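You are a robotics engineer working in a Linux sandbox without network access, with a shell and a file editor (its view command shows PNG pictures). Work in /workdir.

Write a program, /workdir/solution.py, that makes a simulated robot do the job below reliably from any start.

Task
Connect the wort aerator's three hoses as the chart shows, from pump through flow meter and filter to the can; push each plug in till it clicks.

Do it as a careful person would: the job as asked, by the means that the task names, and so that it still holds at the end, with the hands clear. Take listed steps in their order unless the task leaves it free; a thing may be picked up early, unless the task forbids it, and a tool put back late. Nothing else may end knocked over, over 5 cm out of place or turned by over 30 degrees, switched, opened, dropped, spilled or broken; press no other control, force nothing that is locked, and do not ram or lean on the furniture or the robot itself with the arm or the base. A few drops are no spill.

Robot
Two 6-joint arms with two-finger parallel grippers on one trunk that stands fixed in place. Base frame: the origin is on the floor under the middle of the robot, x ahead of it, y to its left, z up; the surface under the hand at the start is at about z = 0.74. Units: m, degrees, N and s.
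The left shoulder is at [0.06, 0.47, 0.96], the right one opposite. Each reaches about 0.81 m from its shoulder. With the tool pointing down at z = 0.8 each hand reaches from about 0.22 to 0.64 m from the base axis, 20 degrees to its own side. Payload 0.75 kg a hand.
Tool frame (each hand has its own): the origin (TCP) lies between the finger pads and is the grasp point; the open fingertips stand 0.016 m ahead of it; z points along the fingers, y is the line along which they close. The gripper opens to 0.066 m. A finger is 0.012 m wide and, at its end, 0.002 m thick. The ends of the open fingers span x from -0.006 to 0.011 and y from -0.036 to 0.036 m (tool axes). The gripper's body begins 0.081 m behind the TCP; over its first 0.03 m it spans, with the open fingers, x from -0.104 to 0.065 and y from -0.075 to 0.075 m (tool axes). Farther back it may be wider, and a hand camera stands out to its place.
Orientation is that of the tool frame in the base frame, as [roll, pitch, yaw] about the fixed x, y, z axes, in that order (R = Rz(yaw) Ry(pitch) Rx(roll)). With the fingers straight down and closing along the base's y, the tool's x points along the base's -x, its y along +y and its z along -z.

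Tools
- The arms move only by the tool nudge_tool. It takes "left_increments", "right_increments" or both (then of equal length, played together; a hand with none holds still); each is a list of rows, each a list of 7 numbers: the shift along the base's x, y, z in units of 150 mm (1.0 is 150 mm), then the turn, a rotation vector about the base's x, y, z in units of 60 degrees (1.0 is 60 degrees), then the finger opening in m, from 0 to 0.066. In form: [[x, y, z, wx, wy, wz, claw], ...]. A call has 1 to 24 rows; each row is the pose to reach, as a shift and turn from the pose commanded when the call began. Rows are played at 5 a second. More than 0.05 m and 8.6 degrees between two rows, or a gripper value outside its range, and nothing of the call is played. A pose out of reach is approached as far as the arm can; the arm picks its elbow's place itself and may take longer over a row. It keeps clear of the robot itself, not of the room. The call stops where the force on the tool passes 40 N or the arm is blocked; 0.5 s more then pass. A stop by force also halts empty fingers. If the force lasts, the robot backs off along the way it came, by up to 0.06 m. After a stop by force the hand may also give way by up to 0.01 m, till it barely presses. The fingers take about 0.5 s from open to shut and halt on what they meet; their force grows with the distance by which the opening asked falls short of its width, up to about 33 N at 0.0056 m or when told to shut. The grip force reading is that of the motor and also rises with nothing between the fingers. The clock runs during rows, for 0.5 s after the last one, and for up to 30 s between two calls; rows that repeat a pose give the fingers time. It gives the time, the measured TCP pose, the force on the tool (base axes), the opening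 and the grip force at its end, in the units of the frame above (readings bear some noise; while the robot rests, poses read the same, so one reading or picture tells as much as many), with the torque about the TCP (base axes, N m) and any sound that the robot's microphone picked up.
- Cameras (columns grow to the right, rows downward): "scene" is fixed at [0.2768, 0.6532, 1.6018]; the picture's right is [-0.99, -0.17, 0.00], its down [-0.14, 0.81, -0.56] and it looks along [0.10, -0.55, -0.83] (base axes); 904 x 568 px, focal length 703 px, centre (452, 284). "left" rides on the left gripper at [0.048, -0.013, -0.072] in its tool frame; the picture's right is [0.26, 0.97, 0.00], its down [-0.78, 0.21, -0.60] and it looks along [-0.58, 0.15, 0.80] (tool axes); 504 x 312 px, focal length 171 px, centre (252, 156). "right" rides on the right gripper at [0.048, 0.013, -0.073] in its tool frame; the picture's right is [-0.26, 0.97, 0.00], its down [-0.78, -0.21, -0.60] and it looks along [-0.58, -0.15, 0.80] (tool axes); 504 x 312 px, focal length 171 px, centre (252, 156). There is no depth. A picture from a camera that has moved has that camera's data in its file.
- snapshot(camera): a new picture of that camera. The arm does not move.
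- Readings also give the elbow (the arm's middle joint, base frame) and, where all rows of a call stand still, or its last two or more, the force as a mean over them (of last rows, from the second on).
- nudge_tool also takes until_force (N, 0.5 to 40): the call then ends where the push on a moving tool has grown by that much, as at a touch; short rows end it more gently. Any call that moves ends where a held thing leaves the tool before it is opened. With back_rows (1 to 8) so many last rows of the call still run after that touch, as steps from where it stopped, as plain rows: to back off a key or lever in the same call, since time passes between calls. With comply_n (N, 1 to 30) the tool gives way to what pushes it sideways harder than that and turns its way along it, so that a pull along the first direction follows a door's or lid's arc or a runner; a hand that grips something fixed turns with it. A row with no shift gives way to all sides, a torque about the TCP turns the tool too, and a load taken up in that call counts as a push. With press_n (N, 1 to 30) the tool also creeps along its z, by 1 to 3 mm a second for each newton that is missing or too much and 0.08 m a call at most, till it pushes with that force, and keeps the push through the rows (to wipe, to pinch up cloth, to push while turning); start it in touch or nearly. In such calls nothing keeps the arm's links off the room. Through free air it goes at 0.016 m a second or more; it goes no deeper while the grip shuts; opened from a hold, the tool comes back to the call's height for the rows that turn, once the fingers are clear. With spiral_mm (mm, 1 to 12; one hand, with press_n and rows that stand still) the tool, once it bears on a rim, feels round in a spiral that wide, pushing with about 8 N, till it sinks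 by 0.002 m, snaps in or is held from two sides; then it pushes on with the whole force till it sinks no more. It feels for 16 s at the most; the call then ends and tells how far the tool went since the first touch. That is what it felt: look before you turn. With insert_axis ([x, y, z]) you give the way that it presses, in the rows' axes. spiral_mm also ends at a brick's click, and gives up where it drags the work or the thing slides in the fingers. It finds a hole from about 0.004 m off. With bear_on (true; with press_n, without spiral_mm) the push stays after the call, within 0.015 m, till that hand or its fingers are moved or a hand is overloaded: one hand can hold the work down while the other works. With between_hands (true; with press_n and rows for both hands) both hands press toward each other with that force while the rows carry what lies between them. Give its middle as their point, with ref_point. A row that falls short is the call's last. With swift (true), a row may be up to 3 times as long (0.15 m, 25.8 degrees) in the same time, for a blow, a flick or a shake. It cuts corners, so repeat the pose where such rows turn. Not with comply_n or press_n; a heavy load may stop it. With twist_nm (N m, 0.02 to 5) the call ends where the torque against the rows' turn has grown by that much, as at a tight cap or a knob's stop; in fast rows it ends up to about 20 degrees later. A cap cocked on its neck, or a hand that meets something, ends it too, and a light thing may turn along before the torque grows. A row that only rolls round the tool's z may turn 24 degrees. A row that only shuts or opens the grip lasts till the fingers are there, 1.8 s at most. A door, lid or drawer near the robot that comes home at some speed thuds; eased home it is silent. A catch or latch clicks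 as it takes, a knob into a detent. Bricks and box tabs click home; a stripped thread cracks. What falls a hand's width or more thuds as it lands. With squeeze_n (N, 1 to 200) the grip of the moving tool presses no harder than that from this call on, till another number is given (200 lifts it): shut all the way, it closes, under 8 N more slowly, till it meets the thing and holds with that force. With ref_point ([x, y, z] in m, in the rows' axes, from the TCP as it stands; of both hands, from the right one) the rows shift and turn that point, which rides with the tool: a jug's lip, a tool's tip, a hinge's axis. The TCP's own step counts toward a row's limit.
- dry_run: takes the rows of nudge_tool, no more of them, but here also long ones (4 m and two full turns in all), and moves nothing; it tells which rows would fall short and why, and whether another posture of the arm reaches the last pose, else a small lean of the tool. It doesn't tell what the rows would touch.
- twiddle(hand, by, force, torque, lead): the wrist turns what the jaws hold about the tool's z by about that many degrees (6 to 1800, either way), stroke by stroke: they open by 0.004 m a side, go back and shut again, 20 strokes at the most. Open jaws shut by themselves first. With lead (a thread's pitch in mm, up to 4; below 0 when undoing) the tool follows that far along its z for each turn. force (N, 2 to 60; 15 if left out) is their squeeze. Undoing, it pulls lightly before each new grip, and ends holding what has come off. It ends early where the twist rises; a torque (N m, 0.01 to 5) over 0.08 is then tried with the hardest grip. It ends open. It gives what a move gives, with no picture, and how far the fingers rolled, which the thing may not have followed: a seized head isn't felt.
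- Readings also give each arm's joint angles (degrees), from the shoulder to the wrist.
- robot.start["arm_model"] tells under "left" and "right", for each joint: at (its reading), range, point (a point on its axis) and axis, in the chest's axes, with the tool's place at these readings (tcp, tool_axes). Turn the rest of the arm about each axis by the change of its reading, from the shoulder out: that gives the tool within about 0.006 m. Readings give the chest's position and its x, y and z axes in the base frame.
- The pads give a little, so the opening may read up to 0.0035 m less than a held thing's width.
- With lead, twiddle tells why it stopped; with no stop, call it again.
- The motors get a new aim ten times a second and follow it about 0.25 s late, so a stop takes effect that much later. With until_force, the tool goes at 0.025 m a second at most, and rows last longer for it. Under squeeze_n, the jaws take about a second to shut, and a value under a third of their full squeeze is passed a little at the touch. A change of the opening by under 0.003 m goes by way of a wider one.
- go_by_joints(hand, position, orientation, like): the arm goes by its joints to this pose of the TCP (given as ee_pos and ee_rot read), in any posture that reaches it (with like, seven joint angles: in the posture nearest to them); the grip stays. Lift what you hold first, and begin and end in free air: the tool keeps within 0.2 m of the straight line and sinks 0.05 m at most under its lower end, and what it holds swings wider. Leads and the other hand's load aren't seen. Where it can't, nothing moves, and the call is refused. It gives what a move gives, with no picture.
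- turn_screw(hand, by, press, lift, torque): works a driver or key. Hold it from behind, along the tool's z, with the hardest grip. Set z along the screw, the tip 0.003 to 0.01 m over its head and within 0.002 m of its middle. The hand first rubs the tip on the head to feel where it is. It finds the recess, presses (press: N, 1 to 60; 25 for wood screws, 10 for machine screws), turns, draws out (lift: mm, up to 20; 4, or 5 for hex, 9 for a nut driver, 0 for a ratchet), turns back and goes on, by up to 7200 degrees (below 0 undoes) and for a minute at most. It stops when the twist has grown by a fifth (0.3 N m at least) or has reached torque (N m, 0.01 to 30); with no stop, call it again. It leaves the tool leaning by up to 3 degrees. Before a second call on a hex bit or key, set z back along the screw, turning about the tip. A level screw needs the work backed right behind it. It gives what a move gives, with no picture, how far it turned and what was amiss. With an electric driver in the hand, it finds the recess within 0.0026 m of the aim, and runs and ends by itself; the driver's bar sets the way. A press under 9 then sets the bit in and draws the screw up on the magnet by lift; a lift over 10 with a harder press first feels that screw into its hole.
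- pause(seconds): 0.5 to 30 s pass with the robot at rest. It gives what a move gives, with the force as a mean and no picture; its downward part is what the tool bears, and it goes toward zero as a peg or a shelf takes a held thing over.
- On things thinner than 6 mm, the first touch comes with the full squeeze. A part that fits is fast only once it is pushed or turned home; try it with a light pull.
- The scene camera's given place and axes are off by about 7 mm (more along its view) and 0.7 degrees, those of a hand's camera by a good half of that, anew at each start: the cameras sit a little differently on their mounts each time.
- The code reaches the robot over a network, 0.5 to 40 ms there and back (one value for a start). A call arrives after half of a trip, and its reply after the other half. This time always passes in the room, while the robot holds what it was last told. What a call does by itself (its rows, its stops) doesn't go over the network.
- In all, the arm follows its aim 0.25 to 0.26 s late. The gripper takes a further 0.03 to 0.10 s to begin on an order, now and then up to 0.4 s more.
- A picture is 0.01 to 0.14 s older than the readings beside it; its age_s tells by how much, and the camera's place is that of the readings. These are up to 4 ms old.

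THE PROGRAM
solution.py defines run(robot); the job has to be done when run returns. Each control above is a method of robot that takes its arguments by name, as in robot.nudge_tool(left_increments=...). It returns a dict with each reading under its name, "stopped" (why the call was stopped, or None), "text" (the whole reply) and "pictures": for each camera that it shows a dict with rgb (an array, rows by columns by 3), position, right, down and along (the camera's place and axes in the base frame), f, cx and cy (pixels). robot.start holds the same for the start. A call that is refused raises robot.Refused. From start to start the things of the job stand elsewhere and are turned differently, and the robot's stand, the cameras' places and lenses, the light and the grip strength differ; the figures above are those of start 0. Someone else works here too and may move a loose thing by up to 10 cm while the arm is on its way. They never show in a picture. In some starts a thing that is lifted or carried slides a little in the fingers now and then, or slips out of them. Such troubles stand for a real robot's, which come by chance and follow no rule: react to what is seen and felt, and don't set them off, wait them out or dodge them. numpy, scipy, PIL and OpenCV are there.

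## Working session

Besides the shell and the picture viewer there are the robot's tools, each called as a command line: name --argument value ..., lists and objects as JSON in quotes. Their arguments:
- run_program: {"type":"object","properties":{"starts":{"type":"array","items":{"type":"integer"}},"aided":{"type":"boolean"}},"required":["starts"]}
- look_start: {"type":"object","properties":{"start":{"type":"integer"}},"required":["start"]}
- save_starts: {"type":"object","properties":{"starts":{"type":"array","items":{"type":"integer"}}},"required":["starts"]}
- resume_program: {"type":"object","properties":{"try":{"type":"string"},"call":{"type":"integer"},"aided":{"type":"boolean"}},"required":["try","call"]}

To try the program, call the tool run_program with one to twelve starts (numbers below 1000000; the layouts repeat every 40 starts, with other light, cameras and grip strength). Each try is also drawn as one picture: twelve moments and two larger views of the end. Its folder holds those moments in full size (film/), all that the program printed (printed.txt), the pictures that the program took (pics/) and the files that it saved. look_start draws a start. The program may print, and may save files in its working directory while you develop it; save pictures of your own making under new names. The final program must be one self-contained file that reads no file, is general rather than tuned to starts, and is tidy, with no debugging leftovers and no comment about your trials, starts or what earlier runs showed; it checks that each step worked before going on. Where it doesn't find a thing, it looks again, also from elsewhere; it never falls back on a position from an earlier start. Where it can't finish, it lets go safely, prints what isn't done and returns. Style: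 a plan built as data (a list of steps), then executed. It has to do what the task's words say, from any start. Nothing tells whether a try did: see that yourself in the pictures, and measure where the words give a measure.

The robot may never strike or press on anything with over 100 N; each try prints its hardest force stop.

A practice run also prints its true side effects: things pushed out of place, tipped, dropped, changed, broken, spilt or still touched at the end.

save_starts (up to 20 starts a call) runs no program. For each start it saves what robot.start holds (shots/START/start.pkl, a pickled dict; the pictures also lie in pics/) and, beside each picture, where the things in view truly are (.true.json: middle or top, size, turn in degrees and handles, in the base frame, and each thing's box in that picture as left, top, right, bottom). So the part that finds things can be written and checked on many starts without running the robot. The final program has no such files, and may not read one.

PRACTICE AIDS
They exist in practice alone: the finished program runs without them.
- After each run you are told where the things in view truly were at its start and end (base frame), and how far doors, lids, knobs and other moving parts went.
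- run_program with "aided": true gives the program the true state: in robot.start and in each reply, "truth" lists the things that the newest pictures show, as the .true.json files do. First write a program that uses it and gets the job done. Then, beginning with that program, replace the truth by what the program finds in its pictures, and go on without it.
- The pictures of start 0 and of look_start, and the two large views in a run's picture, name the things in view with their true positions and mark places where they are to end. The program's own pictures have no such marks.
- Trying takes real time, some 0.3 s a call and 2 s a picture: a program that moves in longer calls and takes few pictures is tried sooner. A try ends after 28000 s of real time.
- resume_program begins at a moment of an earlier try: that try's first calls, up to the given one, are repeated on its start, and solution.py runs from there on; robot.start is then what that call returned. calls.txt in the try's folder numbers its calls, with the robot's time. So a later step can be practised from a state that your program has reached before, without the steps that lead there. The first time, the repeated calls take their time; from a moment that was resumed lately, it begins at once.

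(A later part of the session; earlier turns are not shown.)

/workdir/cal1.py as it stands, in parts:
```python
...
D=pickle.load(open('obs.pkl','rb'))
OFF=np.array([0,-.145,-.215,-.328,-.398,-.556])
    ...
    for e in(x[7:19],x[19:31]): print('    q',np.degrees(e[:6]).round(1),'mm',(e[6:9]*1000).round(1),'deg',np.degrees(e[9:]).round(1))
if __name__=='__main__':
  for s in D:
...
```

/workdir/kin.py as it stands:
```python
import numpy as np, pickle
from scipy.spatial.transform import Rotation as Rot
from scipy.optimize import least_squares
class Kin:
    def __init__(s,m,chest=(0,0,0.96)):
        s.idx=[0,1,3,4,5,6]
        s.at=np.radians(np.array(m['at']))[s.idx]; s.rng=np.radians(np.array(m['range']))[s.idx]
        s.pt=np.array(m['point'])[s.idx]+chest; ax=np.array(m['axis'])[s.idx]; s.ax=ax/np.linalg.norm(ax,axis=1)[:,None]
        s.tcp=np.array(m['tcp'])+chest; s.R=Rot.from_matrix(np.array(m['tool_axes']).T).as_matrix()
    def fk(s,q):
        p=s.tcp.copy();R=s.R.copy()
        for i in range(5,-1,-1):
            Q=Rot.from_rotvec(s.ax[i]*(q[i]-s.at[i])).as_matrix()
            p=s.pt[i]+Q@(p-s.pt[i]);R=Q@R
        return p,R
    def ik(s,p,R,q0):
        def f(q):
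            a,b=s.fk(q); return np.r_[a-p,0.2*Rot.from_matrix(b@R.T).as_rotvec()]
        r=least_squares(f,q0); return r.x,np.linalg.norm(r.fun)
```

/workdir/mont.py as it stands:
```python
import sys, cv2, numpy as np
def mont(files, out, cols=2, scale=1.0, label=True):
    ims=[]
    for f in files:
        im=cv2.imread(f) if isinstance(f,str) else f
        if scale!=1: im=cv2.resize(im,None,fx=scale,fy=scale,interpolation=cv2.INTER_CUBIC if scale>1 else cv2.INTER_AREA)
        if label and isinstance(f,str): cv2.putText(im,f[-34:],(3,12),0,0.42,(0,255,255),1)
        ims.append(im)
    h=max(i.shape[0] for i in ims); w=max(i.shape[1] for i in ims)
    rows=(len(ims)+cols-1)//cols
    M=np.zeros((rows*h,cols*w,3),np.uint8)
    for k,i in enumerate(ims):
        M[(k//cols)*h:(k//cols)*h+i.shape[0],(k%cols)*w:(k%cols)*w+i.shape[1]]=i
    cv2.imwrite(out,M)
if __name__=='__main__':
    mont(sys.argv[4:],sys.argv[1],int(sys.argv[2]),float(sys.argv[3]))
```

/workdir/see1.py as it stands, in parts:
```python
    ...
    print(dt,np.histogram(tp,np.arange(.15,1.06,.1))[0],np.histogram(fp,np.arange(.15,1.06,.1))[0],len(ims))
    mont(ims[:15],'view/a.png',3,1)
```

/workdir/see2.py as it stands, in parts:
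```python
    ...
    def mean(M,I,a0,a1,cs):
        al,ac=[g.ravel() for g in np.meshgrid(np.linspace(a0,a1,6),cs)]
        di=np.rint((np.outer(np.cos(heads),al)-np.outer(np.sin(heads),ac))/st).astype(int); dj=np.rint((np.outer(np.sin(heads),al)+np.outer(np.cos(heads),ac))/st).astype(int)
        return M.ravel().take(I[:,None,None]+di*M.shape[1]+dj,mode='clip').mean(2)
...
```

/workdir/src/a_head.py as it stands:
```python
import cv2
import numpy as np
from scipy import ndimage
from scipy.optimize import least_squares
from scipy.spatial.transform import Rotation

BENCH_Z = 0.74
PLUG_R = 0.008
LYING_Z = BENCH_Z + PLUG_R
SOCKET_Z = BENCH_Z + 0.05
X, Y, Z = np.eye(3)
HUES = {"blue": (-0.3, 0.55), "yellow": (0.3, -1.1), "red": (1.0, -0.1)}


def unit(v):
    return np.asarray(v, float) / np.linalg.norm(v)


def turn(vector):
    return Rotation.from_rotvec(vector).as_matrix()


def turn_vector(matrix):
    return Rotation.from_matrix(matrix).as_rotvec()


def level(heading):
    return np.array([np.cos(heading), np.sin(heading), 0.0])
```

```bash
cd /workdir && cat > cal2.py <<'EOF'
from cal1 import *
def fit(s,extra=False,verbose=False):
    d=D[s]
    obs=[(o,P,uv,-1) for o in d['obs'] for P,uv in o['pts']]+[(o,np.zeros(3),uv,i) for o in d['obs'] for i,uv in o['sk']]
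    g=lambda k:np.array([o[0][k] for o in obs]); A,PP,p,R,Rt,f,c=map(g,('A','P','p','R','Rt','f','c'))
    L=(g('cam')=='left')[:,None]; P=np.array([o[1] for o in obs]); uv=np.array([o[2] for o in obs]); I=np.array([o[3] for o in obs])
    J=np.cross(A,p[:,None]-PP); n=13
    def fn(x,full=False):
        e=np.where(L,x[7:7+n],x[7+n:])
        w=np.einsum('ni,nij->nj',e[:,:6],A)+np.einsum('nij,nj->ni',Rt,e[:,9:12]); dp=np.einsum('ni,nij->nj',e[:,:6],J)+np.einsum('nij,nj->ni',Rt,e[:,6:9])
        S=np.c_[np.full(6,x[0]),x[1]+OFF+np.r_[0,x[2:7]],np.full(6,0.79)]
        W=np.where(I[:,None]<0,P,S[I]); cc=np.einsum('ni,nij->nj',W-p-dp,turn(w)@R)
        r=c+(f*(1+e[:,12]))[:,None]*cc[:,:2]/cc[:,2:]-uv
        if full: return r
        return r.ravel()
    pr=np.r_[np.radians([1,1,1,3,3,3]),[0.006]*3,[np.radians(0.5)]*3,0.02 if extra else 1e-5]; sig=np.r_[0.05,0.05,[0.01]*5,pr,pr]
    x0=np.r_[d['rig'],np.zeros(5+2*n)]; x=x0.copy()
    for sc in (8,4,2,1,1,1):
        w=np.repeat(1/np.sqrt(1+(fn(x,True)**2).sum(1)/sc**2),2)
        x=least_squares(lambda x:np.r_[fn(x)*w/0.5,(x-x0)/sig],x,x_scale=sig).x
    res=fn(x,True); nr=np.linalg.norm(res,axis=1)
    print(s,len(res),'out',(nr>4).sum(),'med %.2f 80%% %.2f'%(np.median(nr),np.percentile(nr,80)),x[:2],(x[2:7]*1000).round(1))
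    for e in(x[7:7+n],x[7+n:]): print('    q',np.degrees(e[:6]).round(1),'mm',(e[6:9]*1000).round(1),'deg',np.degrees(e[9:12]).round(1),'f',e[12].round(3))
    if verbose:
        for o in d['obs']:
            m=[i for i,t in enumerate(obs) if t[0] is o]
            if m: print(o['cam'],o['tag'],np.degrees(o['q']).round(),[(int(I[i]),*res[i].round(1).tolist()) for i in m])
    return x
if __name__=='__main__':
  for s in D: fit(s); fit(s,True)
  fit(1,False,True); fit(4,False,True)
EOF
python3 cal2.py
```

```text
0 117 out 2 med 0.40 80% 0.94 [0.5133 0.3196] [ 0.   0.2 -1.6 -1.6 -3.6]
    q [-0.  -0.2  0.6  0.5 -0.8 -2.2] mm [ 3.2 -2.7 -1.8] deg [-0.  -0.3  0.1] f 0.0
    q [-0.3 -0.   0.1  0.8 -0.6  1.3] mm [ 6.   1.4 -5.4] deg [ 0.1 -0.3  0.1] f -0.0
0 117 out 2 med 0.39 80% 0.91 [0.5133 0.3194] [ 0.2  0.4 -1.4 -1.4 -3.5]
    q [-0.  -0.2  0.5  0.5 -0.8 -2.3] mm [ 4.  -2.6 -2.7] deg [ 0.  -0.2  0.1] f 0.006
    q [-0.3 -0.   0.   0.7 -0.6  1.3] mm [ 6.   1.3 -4.8] deg [ 0.2 -0.3  0.1] f -0.003
1 112 out 37 med 1.31 80% 12.22 [0.5126 0.3708] [ 0.1  0.6 -0.9 -0.4 -1.8]
    q [-0.3 -0.2  0.4  0.   0.4  0.3] mm [-1.3 -0.4  8.2] deg [-0.2 -0.5 -0. ] f 0.0
    q [ 0.2 -0.1 -0.3 -1.  -2.2 -2.5] mm [10.8 -0.7 12.4] deg [ 0.3 -1.  -0.1] f 0.0
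1 112 out 38 med 1.09 80% 12.22 [0.5129 0.3703] [ 0.6  1.2 -0.6 -0.2 -1.5]
    q [-0.3 -0.2  0.3  0.   0.4  0.3] mm [-0.2  0.1  6.8] deg [-0.1 -0.3 -0. ] f 0.01
    q [ 0.2 -0.1 -0.3 -1.  -1.7 -2.8] mm [16.6 -0.3  9.2] deg [-0.2 -1.4 -0.1] f 0.036
3 100 out 26 med 1.45 80% 6.82 [0.5637 0.3207] [ 0.2  0.1 -1.  -0.8  1.7]
    q [-0.1 -0.2  0.  -1.1  1.1 -0.4] mm [2.1 3.  3.1] deg [0.3 0.1 0. ] f 0.0
    q [ 2.  -2.2 -0.6  1.3  0.2  2.2] mm [  8.6 -36.4  13.9] deg [0.2 1.7 0.3] f -0.0
3 100 out 22 med 1.49 80% 5.31 [0.5633 0.3205] [ 0.6  0.5 -0.7 -0.6  1.1]
    q [-0.  -0.1 -0.  -1.1  1.1 -0.4] mm [2.1 3.4 2.1] deg [0.3 0.3 0. ] f 0.006
    q [ 1.1 -1.8 -0.5  0.8  0.3  1.9] mm [  4.9 -30.7  17.9] deg [-0.3  1.2  0.2] f -0.07
4 112 out 16 med 1.08 80% 3.35 [0.5645 0.1713] [-0.7 -1.3 -3.8 -4.1 -7.1]
    q [-0.5 -1.7  2.8  2.9 -3.4  1.5] mm [ 3.1  5.9 -0.6] deg [-0.3 -1.3 -0.1] f 0.0
    q [ 0.1 -0.1 -0.1 -0.6  0.9  1.9] mm [ 3.  -4.8 -7.6] deg [0.5 0.3 0.1] f 0.0
4 112 out 14 med 1.20 80% 2.80 [0.5647 0.1713] [-0.6 -1.2 -3.7 -4.1 -6.9]
    q [-0.6 -1.4  2.3  3.  -3.1  1.1] mm [ 6.9  5.9 -5.9] deg [ 0.  -1.  -0.1] f 0.023
    q [ 0.1 -0.1 -0.1 -0.6  0.9  1.9] mm [ 2.8 -4.7 -8.9] deg [0.5 0.5 0.1] f 0.007
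5 87 out 5 med 0.43 80% 1.45 [0.4639 0.3671] [ 0.5  0.8 -0.5 -0.2 -1.8]
    q [-0.9 -0.1  0.1  1.8  1.2 -2.2] mm [-0.6  0.2  1.6] deg [ 0.2 -0.7  0. ] f 0.0
    q [ 0.3  0.5 -0.8 -2.4  1.7 -1.8] mm [-2.6  4.6 -1.5] deg [-0.4 -0.  -0.1] f -0.0
5 87 out 2 med 0.46 80% 1.22 [0.4626 0.367 ] [ 0.9  1.2 -0.2 -0.2 -1.9]
    q [-0.9  0.  -0.1  1.8  1.2 -2.2] mm [ 1.4  1.4 -2.7] deg [ 0.4 -0.4  0. ] f 0.02
    q [ 0.2  0.4 -0.7 -2.4  1.7 -1.9] mm [-2.1  4.6  2.7] deg [-0.4 -0.6 -0.1] f -0.023
6 108 out 13 med 0.93 80% 2.36 [0.5629 0.3531] [-51.8  14.4  12.9  13.1  11.8]
    q [ 0.2  0.3  0.  -1.8 -0.3 -0.1] mm [ 7.1 -7.3 -8.2] deg [0.6 0.5 0.1] f 0.0
    q [ 0.8 -0.1  0.3 -2.8 -0.5  1.6] mm [ 5.  -0.5  3.3] deg [-0.1  0.4  0.1] f 0.0
6 108 out 14 med 0.95 80% 2.26 [0.5629 0.353 ] [-51.7  14.3  12.8  13.   12. ]
    q [ 0.2  0.3  0.  -1.8 -0.3 -0.1] mm [ 7.3 -7.3 -8.5] deg [0.5 0.5 0.1] f 0.002
    q [ 0.8 -0.   0.2 -2.7 -0.5  1.6] mm [ 5.6 -0.5  2.5] deg [-0.2  0.5  0.1] f 0.006
9 120 out 9 med 0.53 80% 1.64 [0.4634 0.3684] [ 0.3  0.4 -1.2 -1.  -2.4]
    q [ 0.  -0.1 -0.3  0.9 -0.5  1.7] mm [ 3.6  3.2 -1.5] deg [ 0.5  0.2 -0.1] f -0.0
    q [-0.1 -0.2 -0.1  0.5 -0.8 -0.7] mm [ 8.  -3.2 -8. ] deg [-0.1  0.1  0. ] f -0.0
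9 120 out 10 med 0.53 80% 1.62 [0.4633 0.3686] [ 0.2  0.4 -1.1 -1.  -2.7]
    q [ 0.  -0.1 -0.3  0.9 -0.5  1.7] mm [ 3.5  3.2 -1.1] deg [ 0.5  0.1 -0.1] f -0.003
    q [-0.2 -0.3 -0.   0.5 -0.8 -0.7] mm [ 8.  -3.1 -5.8] deg [-0.  -0.1  0. ] f -0.011
10 80 out 8 med 0.73 80% 1.62 [0.4627 0.2188] [ 0.6  0.6 -1.5 -1.6 -3.5]
    q [ 0.8  0.   0.3 -2.3 -0.6  2.7] mm [-2.7  2.6  8.4] deg [-0.  -0.6 -0.1] f 0.0
    q [-1.1  0.1 -0.2  2.4  0.5  2.5] mm [ 1.6 -1.9  1.7] deg [0.3 0.  0.1] f -0.0
10 80 out 6 med 0.69 80% 1.96 [0.4631 0.2187] [ 0.8  0.9 -1.3 -1.2 -3. ]
    q [ 0.8  0.2  0.3 -2.3 -0.6  3. ] mm [-3.9  2.1  5.7] deg [-0.1 -0.1 -0.1] f 0.014
    q [-1.1  0.1 -0.2  2.3  0.5  2.5] mm [ 1.9 -1.4  1.2] deg [0.3 0.  0.1] f 0.003
1 112 out 37 med 1.31 80% 12.22 [0.5126 0.3708] [ 0.1  0.6 -0.9 -0.4 -1.8]
    q [-0.3 -0.2  0.4  0.   0.4  0.3] mm [-1.3 -0.4  8.2] deg [-0.2 -0.5 -0. ] f 0.0
    q [ 0.2 -0.1 -0.3 -1.  -2.2 -2.5] mm [10.8 -0.7 12.4] deg [ 0.3 -1.  -0.1] f 0.0
left over1 [ 53. -18. 118. -12.  68.  44.] [(-1, -0.0, 0.6), (-1, -2.0, -0.1), (-1, 0.3, 0.4), (-1, -1.3, 0.4), (-1, -0.1, 0.5), (-1, 0.9, 0.5)]
left over2 [ 60. -18. 122. -32.  55.  62.] [(-1, -0.4, -0.3), (-1, 0.4, -0.0), (-1, 0.3, -0.4), (-1, 1.3, -2.0), (5, -0.0, -0.3), (4, 0.2, -0.2), (3, 0.0, -0.3), (2, 0.1, -0.2), (1, -0.0, -0.3), (0, 0.2, -0.2)]
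right over1 [ 53. -18. 117. -11.  68.  44.] [(-1, -0.5, 1.4), (-1, 1.5, -2.6), (-1, 1.2, -0.4), (-1, -0.1, 1.4), (-1, 1.7, -2.9)]
right over2 [ 60. -18. 122. -31.  54.  62.] [(-1, 10.7, -6.1), (-1, 5.6, -2.4), (-1, 1.9, 0.1), (4, -21.4, 1.1), (2, -15.7, -0.7)]
left sweep [  33.  -10.  157. -107.   23.  133.] [(-1, 1.1, 1.3), (2, -0.0, 1.2), (1, -0.2, 0.7), (0, 0.1, 0.2)]
left sweep [ 53.   1. 144. -86.  35. 127.] [(-1, 0.4, -0.3), (-1, 0.9, -0.6), (3, -0.4, 0.2), (2, -0.2, 0.3), (1, -0.3, 0.3), (0, -0.3, 0.4)]
left sweep [ 64.  13. 126. -71.  42. 120.] [(-1, -0.9, -0.7), (-1, 0.7, -2.2), (-1, -2.5, 0.9), (4, 0.4, 0.1), (3, 0.4, 0.3), (2, 0.3, 0.4), (1, 0.1, 0.3), (0, -0.2, 0.4)]
left sweep [ 70.  26. 104. -61.  50. 110.] [(-1, -1.1, -1.6), (-1, -0.0, -2.0), (-1, -3.0, -0.9), (3, 0.9, 0.1), (2, 0.7, 0.3), (1, 0.3, 0.2), (0, -0.1, 0.3), (5, 0.3, -0.5), (4, 1.0, 0.0)]
left sweep2 [ 44.  19. 123. -77.  11. 123.] [(-1, -1.7, -2.3), (-1, -0.8, 2.9), (4, -0.1, 0.3), (3, 0.1, 0.2), (2, 0.2, 0.2), (1, 0.2, 0.1)]
left sweep2 [  31.   11.  134. -127.    3.  164.] [(-1, 0.8, -0.5), (3, 0.1, 0.0), (2, 0.3, -0.1), (1, 0.2, -0.3)]
left sweep2 [  30.   10.  135. -135.    3.  170.] [(-1, -0.2, 0.8), (3, -0.4, -0.4), (2, 0.1, -0.4), (1, -0.0, -0.5)]
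left view [  30.   20.  129. -121.    7.  154.] [(-1, -0.0, -0.1), (2, -1.0, 0.3)]
left view [ 48.  31. 107. -59.  19. 106.] [(-1, -5.0, -2.9), (4, -1.2, -0.0), (3, -0.4, 0.4), (2, 0.8, 0.8)]
left view [ 54.  38.  93. -47.  26.  97.] [(-1, 0.7, -2.5), (4, 1.0, 0.3)]
right sweep [ 63.  12. 127. -70.  42. 118.] [(-1, 2.3, -7.4), (-1, 7.7, -1.6), (4, -23.2, 6.5), (3, -47.8, 10.9)]
right sweep [ 70.  26. 104. -60.  50. 110.] [(-1, 0.1, -0.2), (-1, 56.5, -19.1), (-1, 13.7, -3.8), (-1, 6.0, 0.4), (4, -28.5, 9.4), (2, -17.9, 6.7)]
right sweep [ 74.  41.  75. -52.  60.  98.] [(-1, 32.9, -10.2), (-1, 8.0, -1.5), (-1, 4.0, 1.3), (4, -33.2, 11.6), (2, -27.0, 10.3)]
right sweep [ 76.  70.  19. -44.  81.  79.] [(-1, 15.7, -1.9), (-1, 0.0, 0.3), (-1, -5.6, 1.8), (5, -3.4, 5.0), (4, 0.8, 4.8), (3, 3.2, 4.7), (2, -35.4, 13.5)]
right sweep2 [ 60.  41.  81. -40.  32.  95.] [(-1, 1.6, -5.3), (2, -27.9, 16.0), (1, -67.1, 35.6)]
right sweep2 [ 53.  28. 105. -52.  20. 105.] [(-1, 9.7, -13.0), (-1, -0.1, -0.2), (3, -56.7, 29.4)]
right sweep2 [ 43.  17. 124. -79.   9. 124.] [(-1, -23.4, -17.9), (-1, 16.3, -20.9), (-1, 0.9, -4.3)]
right view [ 43.  25. 119. -82.  12. 125.] [(-1, -86.7, -31.4), (-1, 1.5, -3.0)]
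right view [ 56.  42.  86. -44.  28.  95.] [(-1, 7.0, -10.5)]
right view [ 60.  53.  64. -36.  39.  88.] [(-1, -2.6, -2.9), (5, -4.0, 11.2), (2, -36.1, 21.7)]
4 112 out 16 med 1.08 80% 3.35 [0.5645 0.1713] [-0.7 -1.3 -3.8 -4.1 -7.1]
    q [-0.5 -1.7  2.8  2.9 -3.4  1.5] mm [ 3.1  5.9 -0.6] deg [-0.3 -1.3 -0.1] f 0.0
    q [ 0.1 -0.1 -0.1 -0.6  0.9  1.9] mm [ 3.  -4.8 -7.6] deg [0.5 0.3 0.1] f 0.0
left over1 [ 53. -18. 118. -11.  68.  44.] [(-1, -0.4, -0.1), (-1, 0.4, -0.2), (-1, 0.9, 0.1), (-1, -2.4, -0.7)]
left over2 [ 60. -18. 122. -31.  55.  62.] [(-1, 0.3, -0.3), (-1, 0.2, 0.2), (-1, 0.7, -0.7), (4, -0.6, 0.2), (3, -0.6, 0.1), (2, -0.6, 0.3), (1, -0.4, 0.4), (0, 0.1, 0.6)]
right over1 [ 54. -18. 118. -12.  68.  45.] [(-1, -1.2, 1.2), (-1, 1.4, 0.5), (-1, -3.0, 2.1), (-1, -0.2, 0.2), (-1, 0.3, -0.2)]
right over2 [ 60. -17. 122. -31.  54.  62.] [(-1, -0.7, -0.0), (-1, -0.6, -4.8), (-1, -0.1, -1.1), (-1, -0.6, -1.0), (-1, -0.1, -2.0), (1, 0.4, 0.0), (2, 0.1, -0.1), (3, -0.0, -0.5), (4, -0.1, -0.7), (5, -0.5, -0.9)]
left sweep [ 54.  18. 117. -70.  37. 110.] [(-1, 1.6, 2.3), (-1, 0.1, -0.1), (2, 0.3, 2.8), (1, 0.2, 2.4), (0, 0.4, 1.8)]
left sweep [ 62.  30.  96. -59.  46. 101.] [(-1, 0.3, -1.3), (-1, -0.5, -1.3), (3, 0.1, 0.0), (2, 0.0, 0.1), (1, 0.3, 0.2)]
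left sweep [ 67.  47.  65. -50.  58.  90.] [(-1, 3.2, -2.8), (-1, 5.4, -2.7), (4, 1.8, -1.0), (3, 1.6, -1.0), (2, 1.7, -0.7), (1, 2.1, -0.5)]
left sweep [ 70.  71.  18. -43.  77.  73.] [(-1, -5.5, -0.8), (-1, -8.5, 11.5), (4, -8.2, 11.2), (3, -6.6, 8.9), (2, -4.5, 5.5), (1, -3.1, 3.7), (0, -1.1, 0.1)]
left sweep2 [ 52.  44.  76. -32.  30.  82.] [(-1, 0.1, -0.6), (4, 0.8, -3.3), (3, 0.5, -2.5), (2, -0.0, -1.3), (1, -0.1, -0.4), (0, -0.5, 0.7)]
left sweep2 [ 44.  32.  98. -37.  17.  83.] [(-1, 0.3, 2.4), (2, -0.6, 0.0), (0, -1.5, 0.3)]
left sweep2 [ 34.  23. 114. -32.   6.  70.] [(-1, -8.6, 4.8), (2, -0.4, -0.6), (1, -0.3, 0.2), (0, -1.1, 1.0)]
left view [ 34.  31. 107. -47.   9.  83.] [(-1, 10.5, 2.4), (1, -1.0, 1.0)]
left view [ 48.  45.  79. -35.  27.  80.] [(-1, 4.6, 1.0), (2, 3.7, 0.5)]
left view [ 53.  56.  56. -29.  39.  75.] [(-1, 6.2, -1.8), (3, 5.1, -0.2)]
right sweep [  22.   -1.  146. -115.   16.  132.] [(-1, -1.2, 1.2), (3, -1.3, 3.2), (4, -0.8, 1.8), (5, -1.4, -0.7)]
right sweep [ 42.   7. 135. -88.  28. 119.] [(-1, -1.0, -0.3), (2, 0.8, -0.0), (3, 0.3, 0.2), (4, 0.2, 0.3), (5, 0.4, 0.2)]
right sweep [ 54.  17. 119. -72.  37. 112.] [(-1, -0.0, -1.6), (-1, 0.9, -3.0), (1, 0.5, -0.2), (2, -0.1, 0.1), (3, -0.3, 0.3), (4, -0.2, 0.4), (5, 0.3, 0.5)]
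right sweep [ 62.  29.  98. -60.  46. 102.] [(-1, 0.9, -1.3), (-1, 2.6, -2.8), (0, 0.5, -0.2), (1, 0.1, 0.1), (2, -0.1, 0.2), (3, -0.1, 0.3), (4, 0.2, 0.2), (5, 0.5, 0.2)]
right sweep2 [ 36.  25. 110. -36.  10.  77.] [(-1, 0.3, 0.4), (1, -0.4, 0.5), (2, -0.2, 0.4), (4, 0.5, 0.2), (3, 0.3, 0.3)]
right sweep2 [ 23.  19. 122.  48.   4. -19.] [(-1, -3.2, 1.5), (2, -0.9, -1.7), (4, 0.0, -0.1), (3, -0.4, -0.7)]
right sweep2 [  5.  15. 128.  83.  14. -67.] [(3, -0.9, 1.2), (4, -0.3, 0.5), (5, 0.2, -0.4)]
right view [  8.  23. 123. 101.   9. -86.] [(3, 4.7, 0.1), (4, 3.1, -0.0)]
right view [ 22.  26. 118. 106.   0. -80.] [(-1, -5.1, -1.6), (3, -0.5, -2.1)]
right view [ 32.  30. 110. 127.  -7. -93.] [(-1, -3.5, 0.3), (2, 0.4, -0.9), (5, -0.3, 0.9)]
```

```bash
cd /workdir && cat > exp1.py <<'EOF'
import pickle
np.set_printoptions(precision=4, suppress=True, linewidth=160)
WRIST_TO_TOOL = np.array([[0, 0, 1.0], [0, 1, 0], [-1, 0, 0]])
def tool_axes(heading,tilt,roll=0):
    return Rotation.from_euler('ZXY',[heading,roll,-tilt],degrees=True).as_matrix()@np.diag([-1.,1,-1])
def angles_of(R):
    h,r,t=Rotation.from_matrix(R@np.diag([-1.,1,-1])).as_euler('ZXY',degrees=True); return np.array([h,-t,r])
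class Chain:
    def __init__(s,m,chest=(0,0,0.9601)):
        P=np.array(m['point'])+chest
        s.shoulder=P[1]; s.upper=np.linalg.norm(P[3]-P[1]); s.fore=np.linalg.norm(P[5]-P[3]); s.hand=np.linalg.norm(np.array(m['tcp'])+chest-P[5])
    def joints(s,p,R):
        d=p-s.hand*R[:,2]-s.shoulder; L=min(np.linalg.norm(d),s.upper+s.fore-1e-6)
        az=np.arctan2(d[1],d[0]); dip=np.arctan2(-d[2],np.hypot(d[0],d[1]))
        a=np.arccos((s.upper**2+L*L-s.fore**2)/(2*s.upper*L)); b=np.arccos((s.fore**2+L*L-s.upper**2)/(2*s.fore*L))
        F=turn(az*Z)@turn((dip+b)*Y)
        return np.r_[az,dip-a,a+b,Rotation.from_matrix(F.T@R@WRIST_TO_TOOL.T).as_euler('XYX')]
    def frames(s,q):
        R=np.eye(3);p=s.shoulder;A=[];P=[]
        for ax,ang,ln in zip((Z,Y,Y,X,Y,X),q,(0,s.upper,s.fore,0,s.hand,0)):
            A.append(R@ax);P.append(p);R=R@turn(ax*ang);p=p+ln*R[:,0]
        return p,R@WRIST_TO_TOOL,np.array(A),np.array(P)
class Bot:
    def __init__(s,robot):
        s.r=robot; s.last=robot.start; s.ch={h:Chain(robot.start['arm_model'][h]) for h in('left','right')}
        s.grip={h:0.066 for h in s.ch}; s.cmd={h:s.pose(h) for h in s.ch}; s.log=[dict(tag='model',model=robot.start['arm_model'],truth=robot.start.get('truth'))]
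    def pose(s,h): return np.array(s.last[h+'_ee_pos']),Rotation.from_euler('xyz',s.last[h+'_ee_rot'],degrees=True).as_matrix()
    def move(s,h,p,ang,hold=0,tag=''):
        p0,R0=s.cmd[h]; a0=angles_of(R0); p=np.array(p,float); ang=np.array(ang,float)
        n=int(np.ceil(1.5*max(np.linalg.norm(p-p0)/0.04,np.linalg.norm(ang-a0)/7.5,0.5)))
        t=np.arange(1,n+1)/n; t=np.r_[3*t*t-2*t**3,[1]*hold]
        poses=[(p0+k*(p-p0),tool_axes(*(a0+k*(ang-a0)))) for k in t]
        for i in range(0,len(poses),24):
            p0,R0=s.cmd[h]
            rows=[[*((a-p0)/0.15),*(turn_vector(b@R0.T)/np.radians(60)),s.grip[h]] for a,b in poses[i:i+24]]
            s.last=s.r.nudge_tool(**{h+'_increments':rows}); s.cmd[h]=poses[i:i+24][-1]
            if s.last['stopped'] or 'out of reach' in s.last['text']: print('!!',tag,s.last['text']); s.cmd[h]=s.pose(h)
        s.log.append(dict(tag='move',what=tag,hand=h,cmd=s.cmd[h],pose=s.pose(h),q=s.last[h+'_joint angles'],F=s.last[h+'_contact_force']))
    def snap(s,c,tag=''):
        r=s.r.snapshot(camera=c)
        s.log.append(dict(tag=tag,cam=c,pic=r['pictures'][c],truth=r.get('truth'),pose=s.pose(c),read={k:v for k,v in s.last.items() if k not in('pictures','arm_model','truth')}))
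RIGS={0:(0.5133,0.3196),1:(0.5126,0.3708),3:(0.5637,0.3207),4:(0.5645,0.1713),5:(0.4635,0.367),6:(0.5629,0.36),9:(0.4634,0.3684),10:(0.4627,0.2188)}
CAM={0:(0.28, 0.65, 1.6),1:(0.05, 0.82, 1.39),3:(0.48, 0.82, 1.4),4:(0.43, -0.93, 1.17),5:(-0.5, -0.74, 1.97),6:(0.26, 0.88, 1.38),9:(0.31, 0.89, 1.39),10:(0.26, 0.83, 1.27)}
def run(robot):
    b=Bot(robot); c=robot.start['pictures']['scene']['position']
    xs,yp=RIGS[min(CAM,key=lambda k:np.linalg.norm(np.array(CAM[k])-c))]; b.log[0]['rig']=xs,yp
    rng=np.random.default_rng(0)
    for h,s in (('left',1),('right',-1)):
        b.move(h,[0.22,s*0.38,1.05],(0,0,0))
    for h,s in (('left',1),('right',-1)):
        b.move(h,[0.24,s*0.2,1.02],(-s*12,8,0),2); b.snap(h,'over1')
        b.move(h,[0.30,s*0.2,1.0],(-s*5,30,0),2); b.snap(h,'over2')
        ys=[yp,yp-0.145,yp-0.215] if s>0 else [yp-0.559,yp-0.399,yp-0.329]
        for y in ys:
            def ok(p,a):
                q=np.degrees(b.ch[h].joints(np.array(p),tool_axes(*a))); return q[4]>24 and q[2]>30
            for p,tilt,tag in (([xs-0.17,y,0.90],38,'far'),([xs-0.11,y,0.85],38,'mid'),([xs-0.06,y-s*0.01,0.805],33,'view')):
                rolls=[r for r in sorted(range(-30,41,5),key=abs) if ok(p,(0,tilt,s*r))]
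                if not rolls: print('no roll',h,y,tag); continue
                b.grip[h]=0.016 if tag=='view' else 0.066
                b.move(h,p,(0,tilt,s*rolls[0]),2,tag); b.snap(h,tag); ang=(0,tilt,s*rolls[0])
            if y!=ys[1]:
                for k in range(14):
                    b.move(h,np.array(p)-[0.012,0,0]+rng.uniform(-1,1,3)*0.009,ang+rng.uniform(-1,1,3)*2.5,tag='jog')
                    if k%5==0: b.snap(h,'jog')
            b.move(h,[xs-0.13,y,0.88],ang)
        b.grip[h]=0.035
        for x,y,hd in ((0.35,0.35,90),(0.35,0.2,70),(0.42,0.3,60)):
            b.move(h,[min(x,xs-0.12),s*y,0.86],(s*hd,32,0),2,'hover'); b.snap(h,'hover')
        for k in range(10):
            b.move(h,np.array([min(x,xs-0.12),s*y,0.80])+rng.uniform(-1,1,3)*0.009,np.array((s*hd,32,0))+rng.uniform(-1,1,3)*2.5,tag='jog')
        b.grip[h]=0.066
        b.move(h,[0.22,s*0.38,1.05],(0,0,0))
    pickle.dump(b.log,open('log.pkl','wb'))
EOF
cat src/a_head.py exp1.py > solution.py && python3 -c "
from solution import *
d=pickle.load(open('shots/0/start.pkl','rb'))
for h in('left','right'):
    c=Chain(d['arm_model'][h]); p=np.array(d[h+'_ee_pos']);R=Rotation.from_euler('xyz',d[h+'_ee_rot'],degrees=True).as_matrix()
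    q=c.joints(p,R); print(np.degrees(q),d[h+'_joint angles'],c.frames(q)[0]-p,abs(c.frames(q)[1]-R).max(),c.upper,c.fore,c.hand)
c=Chain(d['arm_model']['left'])
for r in(-20,0,20,30): print(r,np.degrees(c.joints(np.array([.47,.32,.8]),tool_axes(0,33,r))))
"
```

```text
[-49.9427 -73.2444  64.9472   0.0599  99.2954 -49.7294] [49.9, 5.5, 0.0, 76.1, 0.0, 99.3, 49.7] [-0. -0.  0.] 3.5041414214731503e-16 0.305896878048796 0.29997399887323567 0.19972826540076893
[ 60.6143 -62.9008  57.8961  -0.0865  95.7614  60.3044] [60.6, 15.9, 0.0, 69.1, 0.0, 95.8, 60.2] [0. 0. 0.] 5.828670879282072e-16 0.30579300188199204 0.30007472402719965 0.19971802622697832
-20 [ -17.1073  -57.2489  117.3172 -138.9853    9.9984  114.1084]
0 [-26.4721 -56.6788 112.5128  74.4408  14.5968 -96.6154]
20 [-34.5346 -51.7177 105.7603  67.0136  36.3037 -84.8243]
30 [-37.8122 -48.0191 101.9364  66.6044  46.4503 -81.4815]
```

run_program --starts '[0,1,3,4,9,10]' --aided true

```text
start 0: the program ran to its end; ended at 135 s after 154 calls; force stops 0; side effects: none; picture: runs/010_start0/film.png
truly, at the start (base frame, m): yellow hose middle [0.369, 0.141, 0.744]; hose plug middle [0.38, 0.403, 0.748], turned 179.0 degrees; hose plug middle [0.381, -0.12, 0.748], turned 1.0 degrees; red hose middle [0.287, 0.09, 0.744]; hose plug middle [0.312, 0.35, 0.748], turned 176.0 degrees; hose plug middle [0.284, -0.172, 0.748], turned -2.0 degrees; blue hose middle [0.428, 0.067, 0.744]; hose plug middle [0.405, 0.328, 0.748], turned -173.0 degrees; hose plug middle [0.473, -0.19, 0.748], turned 8.0 degrees
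truly, at the end (base frame, m): yellow hose middle [0.369, 0.141, 0.744]; hose plug middle [0.38, 0.403, 0.748], turned 179.0 degrees; hose plug middle [0.381, -0.12, 0.748], turned 1.0 degrees; red hose middle [0.287, 0.09, 0.744]; hose plug middle [0.312, 0.35, 0.748], turned 176.0 degrees; hose plug middle [0.284, -0.172, 0.748], turned -2.0 degrees; blue hose middle [0.428, 0.067, 0.744]; hose plug middle [0.405, 0.328, 0.748], turned -173.0 degrees; hose plug middle [0.473, -0.19, 0.748], turned 8.0 degrees

start 1: the program ran to its end; ended at 138 s after 154 calls; force stops 0; side effects: none; picture: runs/010_start1/film.png
truly, at the start (base frame, m): yellow hose middle [0.331, 0.196, 0.746]; hose plug middle [0.339, 0.44, 0.748], turned -5.0 degrees; hose plug middle [0.458, -0.006, 0.748], turned -122.0 degrees; red hose middle [0.417, 0.008, 0.745]; hose plug middle [0.382, 0.266, 0.748], turned -13.0 degrees; hose plug middle [0.483, -0.244, 0.748], turned -169.0 degrees; blue hose middle [0.371, 0.02, 0.744]; hose plug middle [0.445, 0.263, 0.748], turned 166.0 degrees; hose plug middle [0.366, -0.233, 0.748], turned -4.0 degrees
truly, at the end (base frame, m): yellow hose middle [0.331, 0.196, 0.746]; hose plug middle [0.339, 0.44, 0.748], turned -5.0 degrees; hose plug middle [0.458, -0.006, 0.748], turned -122.0 degrees; red hose middle [0.417, 0.008, 0.745]; hose plug middle [0.382, 0.266, 0.748], turned -13.0 degrees; blue hose middle [0.371, 0.02, 0.744]; hose plug middle [0.445, 0.263, 0.748], turned 166.0 degrees; hose plug middle [0.366, -0.233, 0.748], turned -4.0 degrees

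start 3: the program ran to its end; ended at 139 s after 154 calls; force stops 0; side effects: none; picture: runs/010_start3/film.png
truly, at the start (base frame, m): yellow hose middle [0.317, 0.121, 0.744]; hose plug middle [0.34, 0.382, 0.748], turned 177.0 degrees; hose plug middle [0.316, -0.141, 0.748], turned -2.0 degrees; red hose middle [0.486, 0.093, 0.746]; hose plug middle [0.513, 0.347, 0.748], turned 173.0 degrees; hose plug middle [0.52, -0.161, 0.748], turned 2.0 degrees; blue hose middle [0.502, -0.033, 0.744]; hose plug middle [0.561, 0.221, 0.748], turned 175.0 degrees; hose plug middle [0.471, -0.291, 0.748], turned -6.0 degrees
truly, at the end (base frame, m): yellow hose middle [0.317, 0.121, 0.744]; hose plug middle [0.34, 0.382, 0.748], turned 177.0 degrees; hose plug middle [0.316, -0.141, 0.748], turned -2.0 degrees; red hose middle [0.486, 0.093, 0.746]; hose plug middle [0.513, 0.347, 0.748], turned 173.0 degrees; hose plug middle [0.52, -0.161, 0.748], turned 2.0 degrees; blue hose middle [0.502, -0.033, 0.744]; hose plug middle [0.561, 0.221, 0.748], turned 175.0 degrees; hose plug middle [0.471, -0.291, 0.748], turned -6.0 degrees

start 4: the program ran to its end; ended at 137 s after 154 calls; force stops 0; side effects: none; picture: runs/010_start4/film.png
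truly, at the start (base frame, m): yellow hose middle [0.473, 0.016, 0.744]; hose plug middle [0.444, 0.274, 0.748], turned -165.0 degrees; hose plug middle [0.521, -0.241, 0.748], turned 8.0 degrees; red hose middle [0.365, -0.06, 0.744]; hose plug middle [0.293, 0.191, 0.748], turned -158.0 degrees; hose plug middle [0.429, -0.312, 0.748], turned 2.0 degrees; blue hose middle [0.39, -0.15, 0.747]; hose plug middle [0.484, 0.086, 0.748], turned 172.0 degrees; hose plug middle [0.361, -0.403, 0.748], turned -5.0 degrees
truly, at the end (base frame, m): yellow hose middle [0.473, 0.016, 0.744]; hose plug middle [0.444, 0.274, 0.748], turned -165.0 degrees; hose plug middle [0.521, -0.241, 0.748], turned 8.0 degrees; red hose middle [0.365, -0.06, 0.744]; hose plug middle [0.293, 0.191, 0.748], turned -158.0 degrees; hose plug middle [0.429, -0.312, 0.748], turned 2.0 degrees; blue hose middle [0.39, -0.15, 0.747]; hose plug middle [0.484, 0.086, 0.748], turned 172.0 degrees; hose plug middle [0.361, -0.403, 0.748], turned -5.0 degrees; funnel lid middle [0.405, 0.6, 0.752], turned -90.0 degrees

start 9: the program ran to its end; ended at 135 s after 154 calls; force stops 0; side effects: none; picture: runs/010_start9/film.png
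truly, at the start (base frame, m): yellow hose middle [0.279, 0.25, 0.744]; hose plug middle [0.338, 0.504, 0.748], turned 171.0 degrees; hose plug middle [0.261, -0.009, 0.748], turned 177.0 degrees; red hose middle [0.391, 0.122, 0.744]; hose plug middle [0.394, 0.384, 0.748], turned -178.0 degrees; hose plug middle [0.412, -0.139, 0.748], turned 2.0 degrees; blue hose middle [0.31, 0.047, 0.744]; hose plug middle [0.383, 0.293, 0.748], turned -23.0 degrees; hose plug middle [0.309, -0.211, 0.748], turned -178.0 degrees
truly, at the end (base frame, m): yellow hose middle [0.279, 0.25, 0.744]; hose plug middle [0.338, 0.504, 0.748], turned 171.0 degrees; hose plug middle [0.261, -0.009, 0.748], turned 177.0 degrees; red hose middle [0.391, 0.122, 0.744]; hose plug middle [0.394, 0.384, 0.748], turned -178.0 degrees; hose plug middle [0.412, -0.139, 0.748], turned 2.0 degrees; blue hose middle [0.31, 0.047, 0.744]; hose plug middle [0.383, 0.293, 0.748], turned -23.0 degrees; hose plug middle [0.309, -0.211, 0.748], turned -178.0 degrees

start 10: the program ran to its end; ended at 134 s after 154 calls; force stops 0; side effects: none; picture: runs/010_start10/film.png
truly, at the start (base frame, m): yellow hose middle [0.233, -0.072, 0.744]; hose plug middle [0.247, 0.19, 0.748], turned 179.0 degrees; hose plug middle [0.243, -0.333, 0.748], turned 1.0 degrees; red hose middle [0.429, 0.035, 0.744]; hose plug middle [0.467, 0.294, 0.748], turned 174.0 degrees; hose plug middle [0.413, -0.226, 0.748], turned -5.0 degrees; blue hose middle [0.36, -0.077, 0.744]; hose plug middle [0.417, 0.178, 0.748], turned 169.0 degrees; hose plug middle [0.325, -0.337, 0.748], turned -10.0 degrees
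truly, at the end (base frame, m): yellow hose middle [0.233, -0.072, 0.744]; hose plug middle [0.247, 0.19, 0.748], turned 179.0 degrees; hose plug middle [0.243, -0.333, 0.748], turned 1.0 degrees; red hose middle [0.429, 0.035, 0.744]; hose plug middle [0.467, 0.294, 0.748], turned 174.0 degrees; hose plug middle [0.413, -0.226, 0.748], turned -5.0 degrees; blue hose middle [0.36, -0.077, 0.744]; hose plug middle [0.417, 0.178, 0.748], turned 169.0 degrees; hose plug middle [0.325, -0.337, 0.748], turned -10.0 degrees; gasket ring middle [0.435, 0.598, 0.755], turned -90.0 degrees
```

```bash
cd /workdir && cp solution.py exp1full.py && cat runs/010_*/printed.txt | cut -c1-200 | head; python3 -c "import matplotlib; print(matplotlib.__version__)"; cat > an1.py <<'EOF'
from exp1full import *
from mont import mont
ims=[]
for s in (0,1,3,4):
    L=pickle.load(open(f'runs/010_start{s}/log.pkl','rb'))
    for j in range(6):
        im=np.full((250,250,3),255,np.uint8); cv2.line(im,(125,0),(125,250),(200,)*3); cv2.line(im,(0,125),(250,125),(200,)*3)
        for h,col in(('left',(255,0,0)),('right',(0,0,255))):
            c=Chain(L[0]['model'][h]); M=[e for e in L if e['tag']=='move' and e['hand']==h]
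            q=np.degrees([c.joints(*e['pose']) for e in M]); qc=np.degrees([c.joints(*e['cmd']) for e in M])
            dq=np.diff(q,axis=0); lag=(qc-q)[1:]
            for k in range(len(dq)):
                cv2.circle(im,(int(125+np.arcsinh(dq[k,j]*3)*20),int(125-lag[k,j]*50)),2,col,-1 if M[k+1]['what']=='jog' else 1)
        cv2.putText(im,f'{s} q{j}',(2,12),0,0.45,(0,0,0)); cv2.rectangle(im,(0,0),(249,249),(0,0,0)); ims.append(im)
mont(ims,'view/a.png',6)
EOF
python3 an1.py
```

```text
Traceback (most recent call last):
  File "<string>", line 1, in <module>
    import matplotlib; print(matplotlib.__version__)
    ^^^^^^^^^^^^^^^^^
ModuleNotFoundError: No module named 'matplotlib'
```

View /workdir/view/a.png

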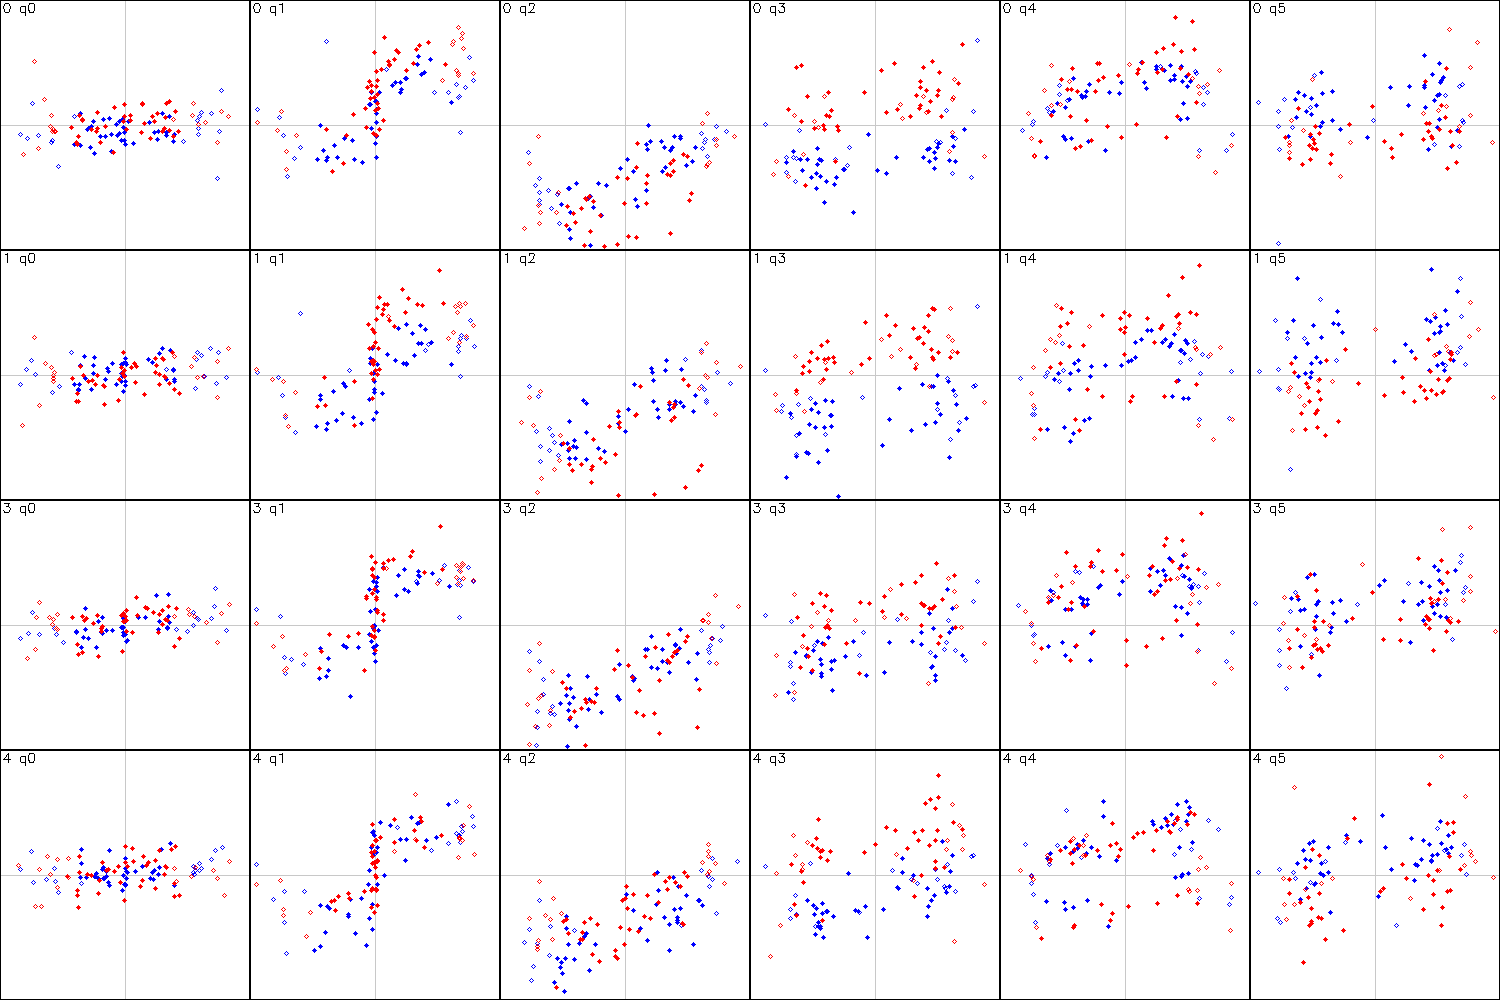

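```bash
cd /workdir && cat > an1.py <<'EOF'
from exp1full import *
from mont import mont
ims=[]
for s in (0,1):
  L=pickle.load(open(f'runs/010_start{s}/log.pkl','rb'))
  for h in('left','right'):
    c=Chain(L[0]['model'][h]); M=[e for e in L if e['tag']=='move' and e['hand']==h]
    q=np.degrees([c.joints(*e['pose']) for e in M]); qc=np.degrees([c.joints(*e['cmd']) for e in M])
    dq=np.diff(q,axis=0); lag=(qc-q)[1:]
    K=[k for k in range(len(dq)) if M[k+1]['what']=='jog'][:14]
    for j in range(6):
        im=np.full((250,250,3),255,np.uint8); cv2.line(im,(125,0),(125,250),(200,)*3); cv2.line(im,(0,125),(250,125),(200,)*3)
        x=qc[1:][K,j]; sp=np.ptp(x)
        for k in K:
            cv2.circle(im,(int(125+(qc[k+1,j]-x.mean())/sp*200),int(125-(lag[k,j]-lag[K,j].mean())*100)),3,(0,0,255) if dq[k,j]>0.1 else (255,0,0) if dq[k,j]<-0.1 else (0,160,0),-1)
        cv2.putText(im,f'{s} {h} q{j} span {sp:.1f}',(2,12),0,0.45,(0,0,0)); cv2.rectangle(im,(0,0),(249,249),(0,0,0)); ims.append(im)
    if s==0 and h=='left': print(np.c_[qc[1:][K,:3],q[1:][K,:3],lag[K]].round(2))
mont(ims,'view/a.png',6)
EOF
python3 an1.py
```

```text
[[-35.8  -55.51 113.6  -35.41 -56.44 114.1   -0.39   0.93  -0.51  -0.72   1.1    0.51]
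 [-33.92 -58.06 114.82 -33.58 -57.65 115.26  -0.34  -0.41  -0.45  -0.68   0.55   0.08]
 [-35.49 -57.33 112.79 -35.08 -57.74 114.27  -0.41   0.41  -1.48  -1.74   1.17   1.23]
 [-35.45 -56.48 114.93 -35.14 -57.32 115.25  -0.31   0.85  -0.33  -0.73   0.64   0.39]
 [-35.93 -58.1  112.21 -35.39 -57.79 113.38  -0.54  -0.31  -1.17  -0.54   0.77  -0.44]
 [-34.65 -56.12 112.73 -34.53 -57.05 113.41  -0.13   0.93  -0.68  -0.44   0.34   0.21]
 [-33.37 -59.77 115.16 -33.23 -59.26 115.4   -0.15  -0.52  -0.24  -0.92   0.6    0.5 ]
 [-35.35 -56.43 111.12 -34.98 -57.8  112.87  -0.38   1.36  -1.75  -0.7    0.98  -0.05]
 [-33.89 -60.31 117.94 -33.68 -60.31 118.39  -0.2   -0.    -0.45  -0.08   0.43  -0.23]
 [-35.05 -57.71 112.84 -34.61 -58.92 114.42  -0.45   1.22  -1.58  -0.75   0.91  -0.1 ]
 [-35.92 -55.88 112.11 -35.34 -56.93 113.54  -0.58   1.05  -1.42  -0.5    0.99  -0.09]
 [-34.8  -57.94 115.87 -34.51 -57.67 116.15  -0.29  -0.27  -0.27  -0.23   0.82  -0.24]
 [-34.82 -57.6  114.38 -34.52 -57.65 115.55  -0.31   0.05  -1.17  -0.46   1.1   -0.48]
 [-34.73 -57.17 111.47 -34.36 -57.64 112.74  -0.37   0.47  -1.27  -0.69   0.85   0.11]]
```

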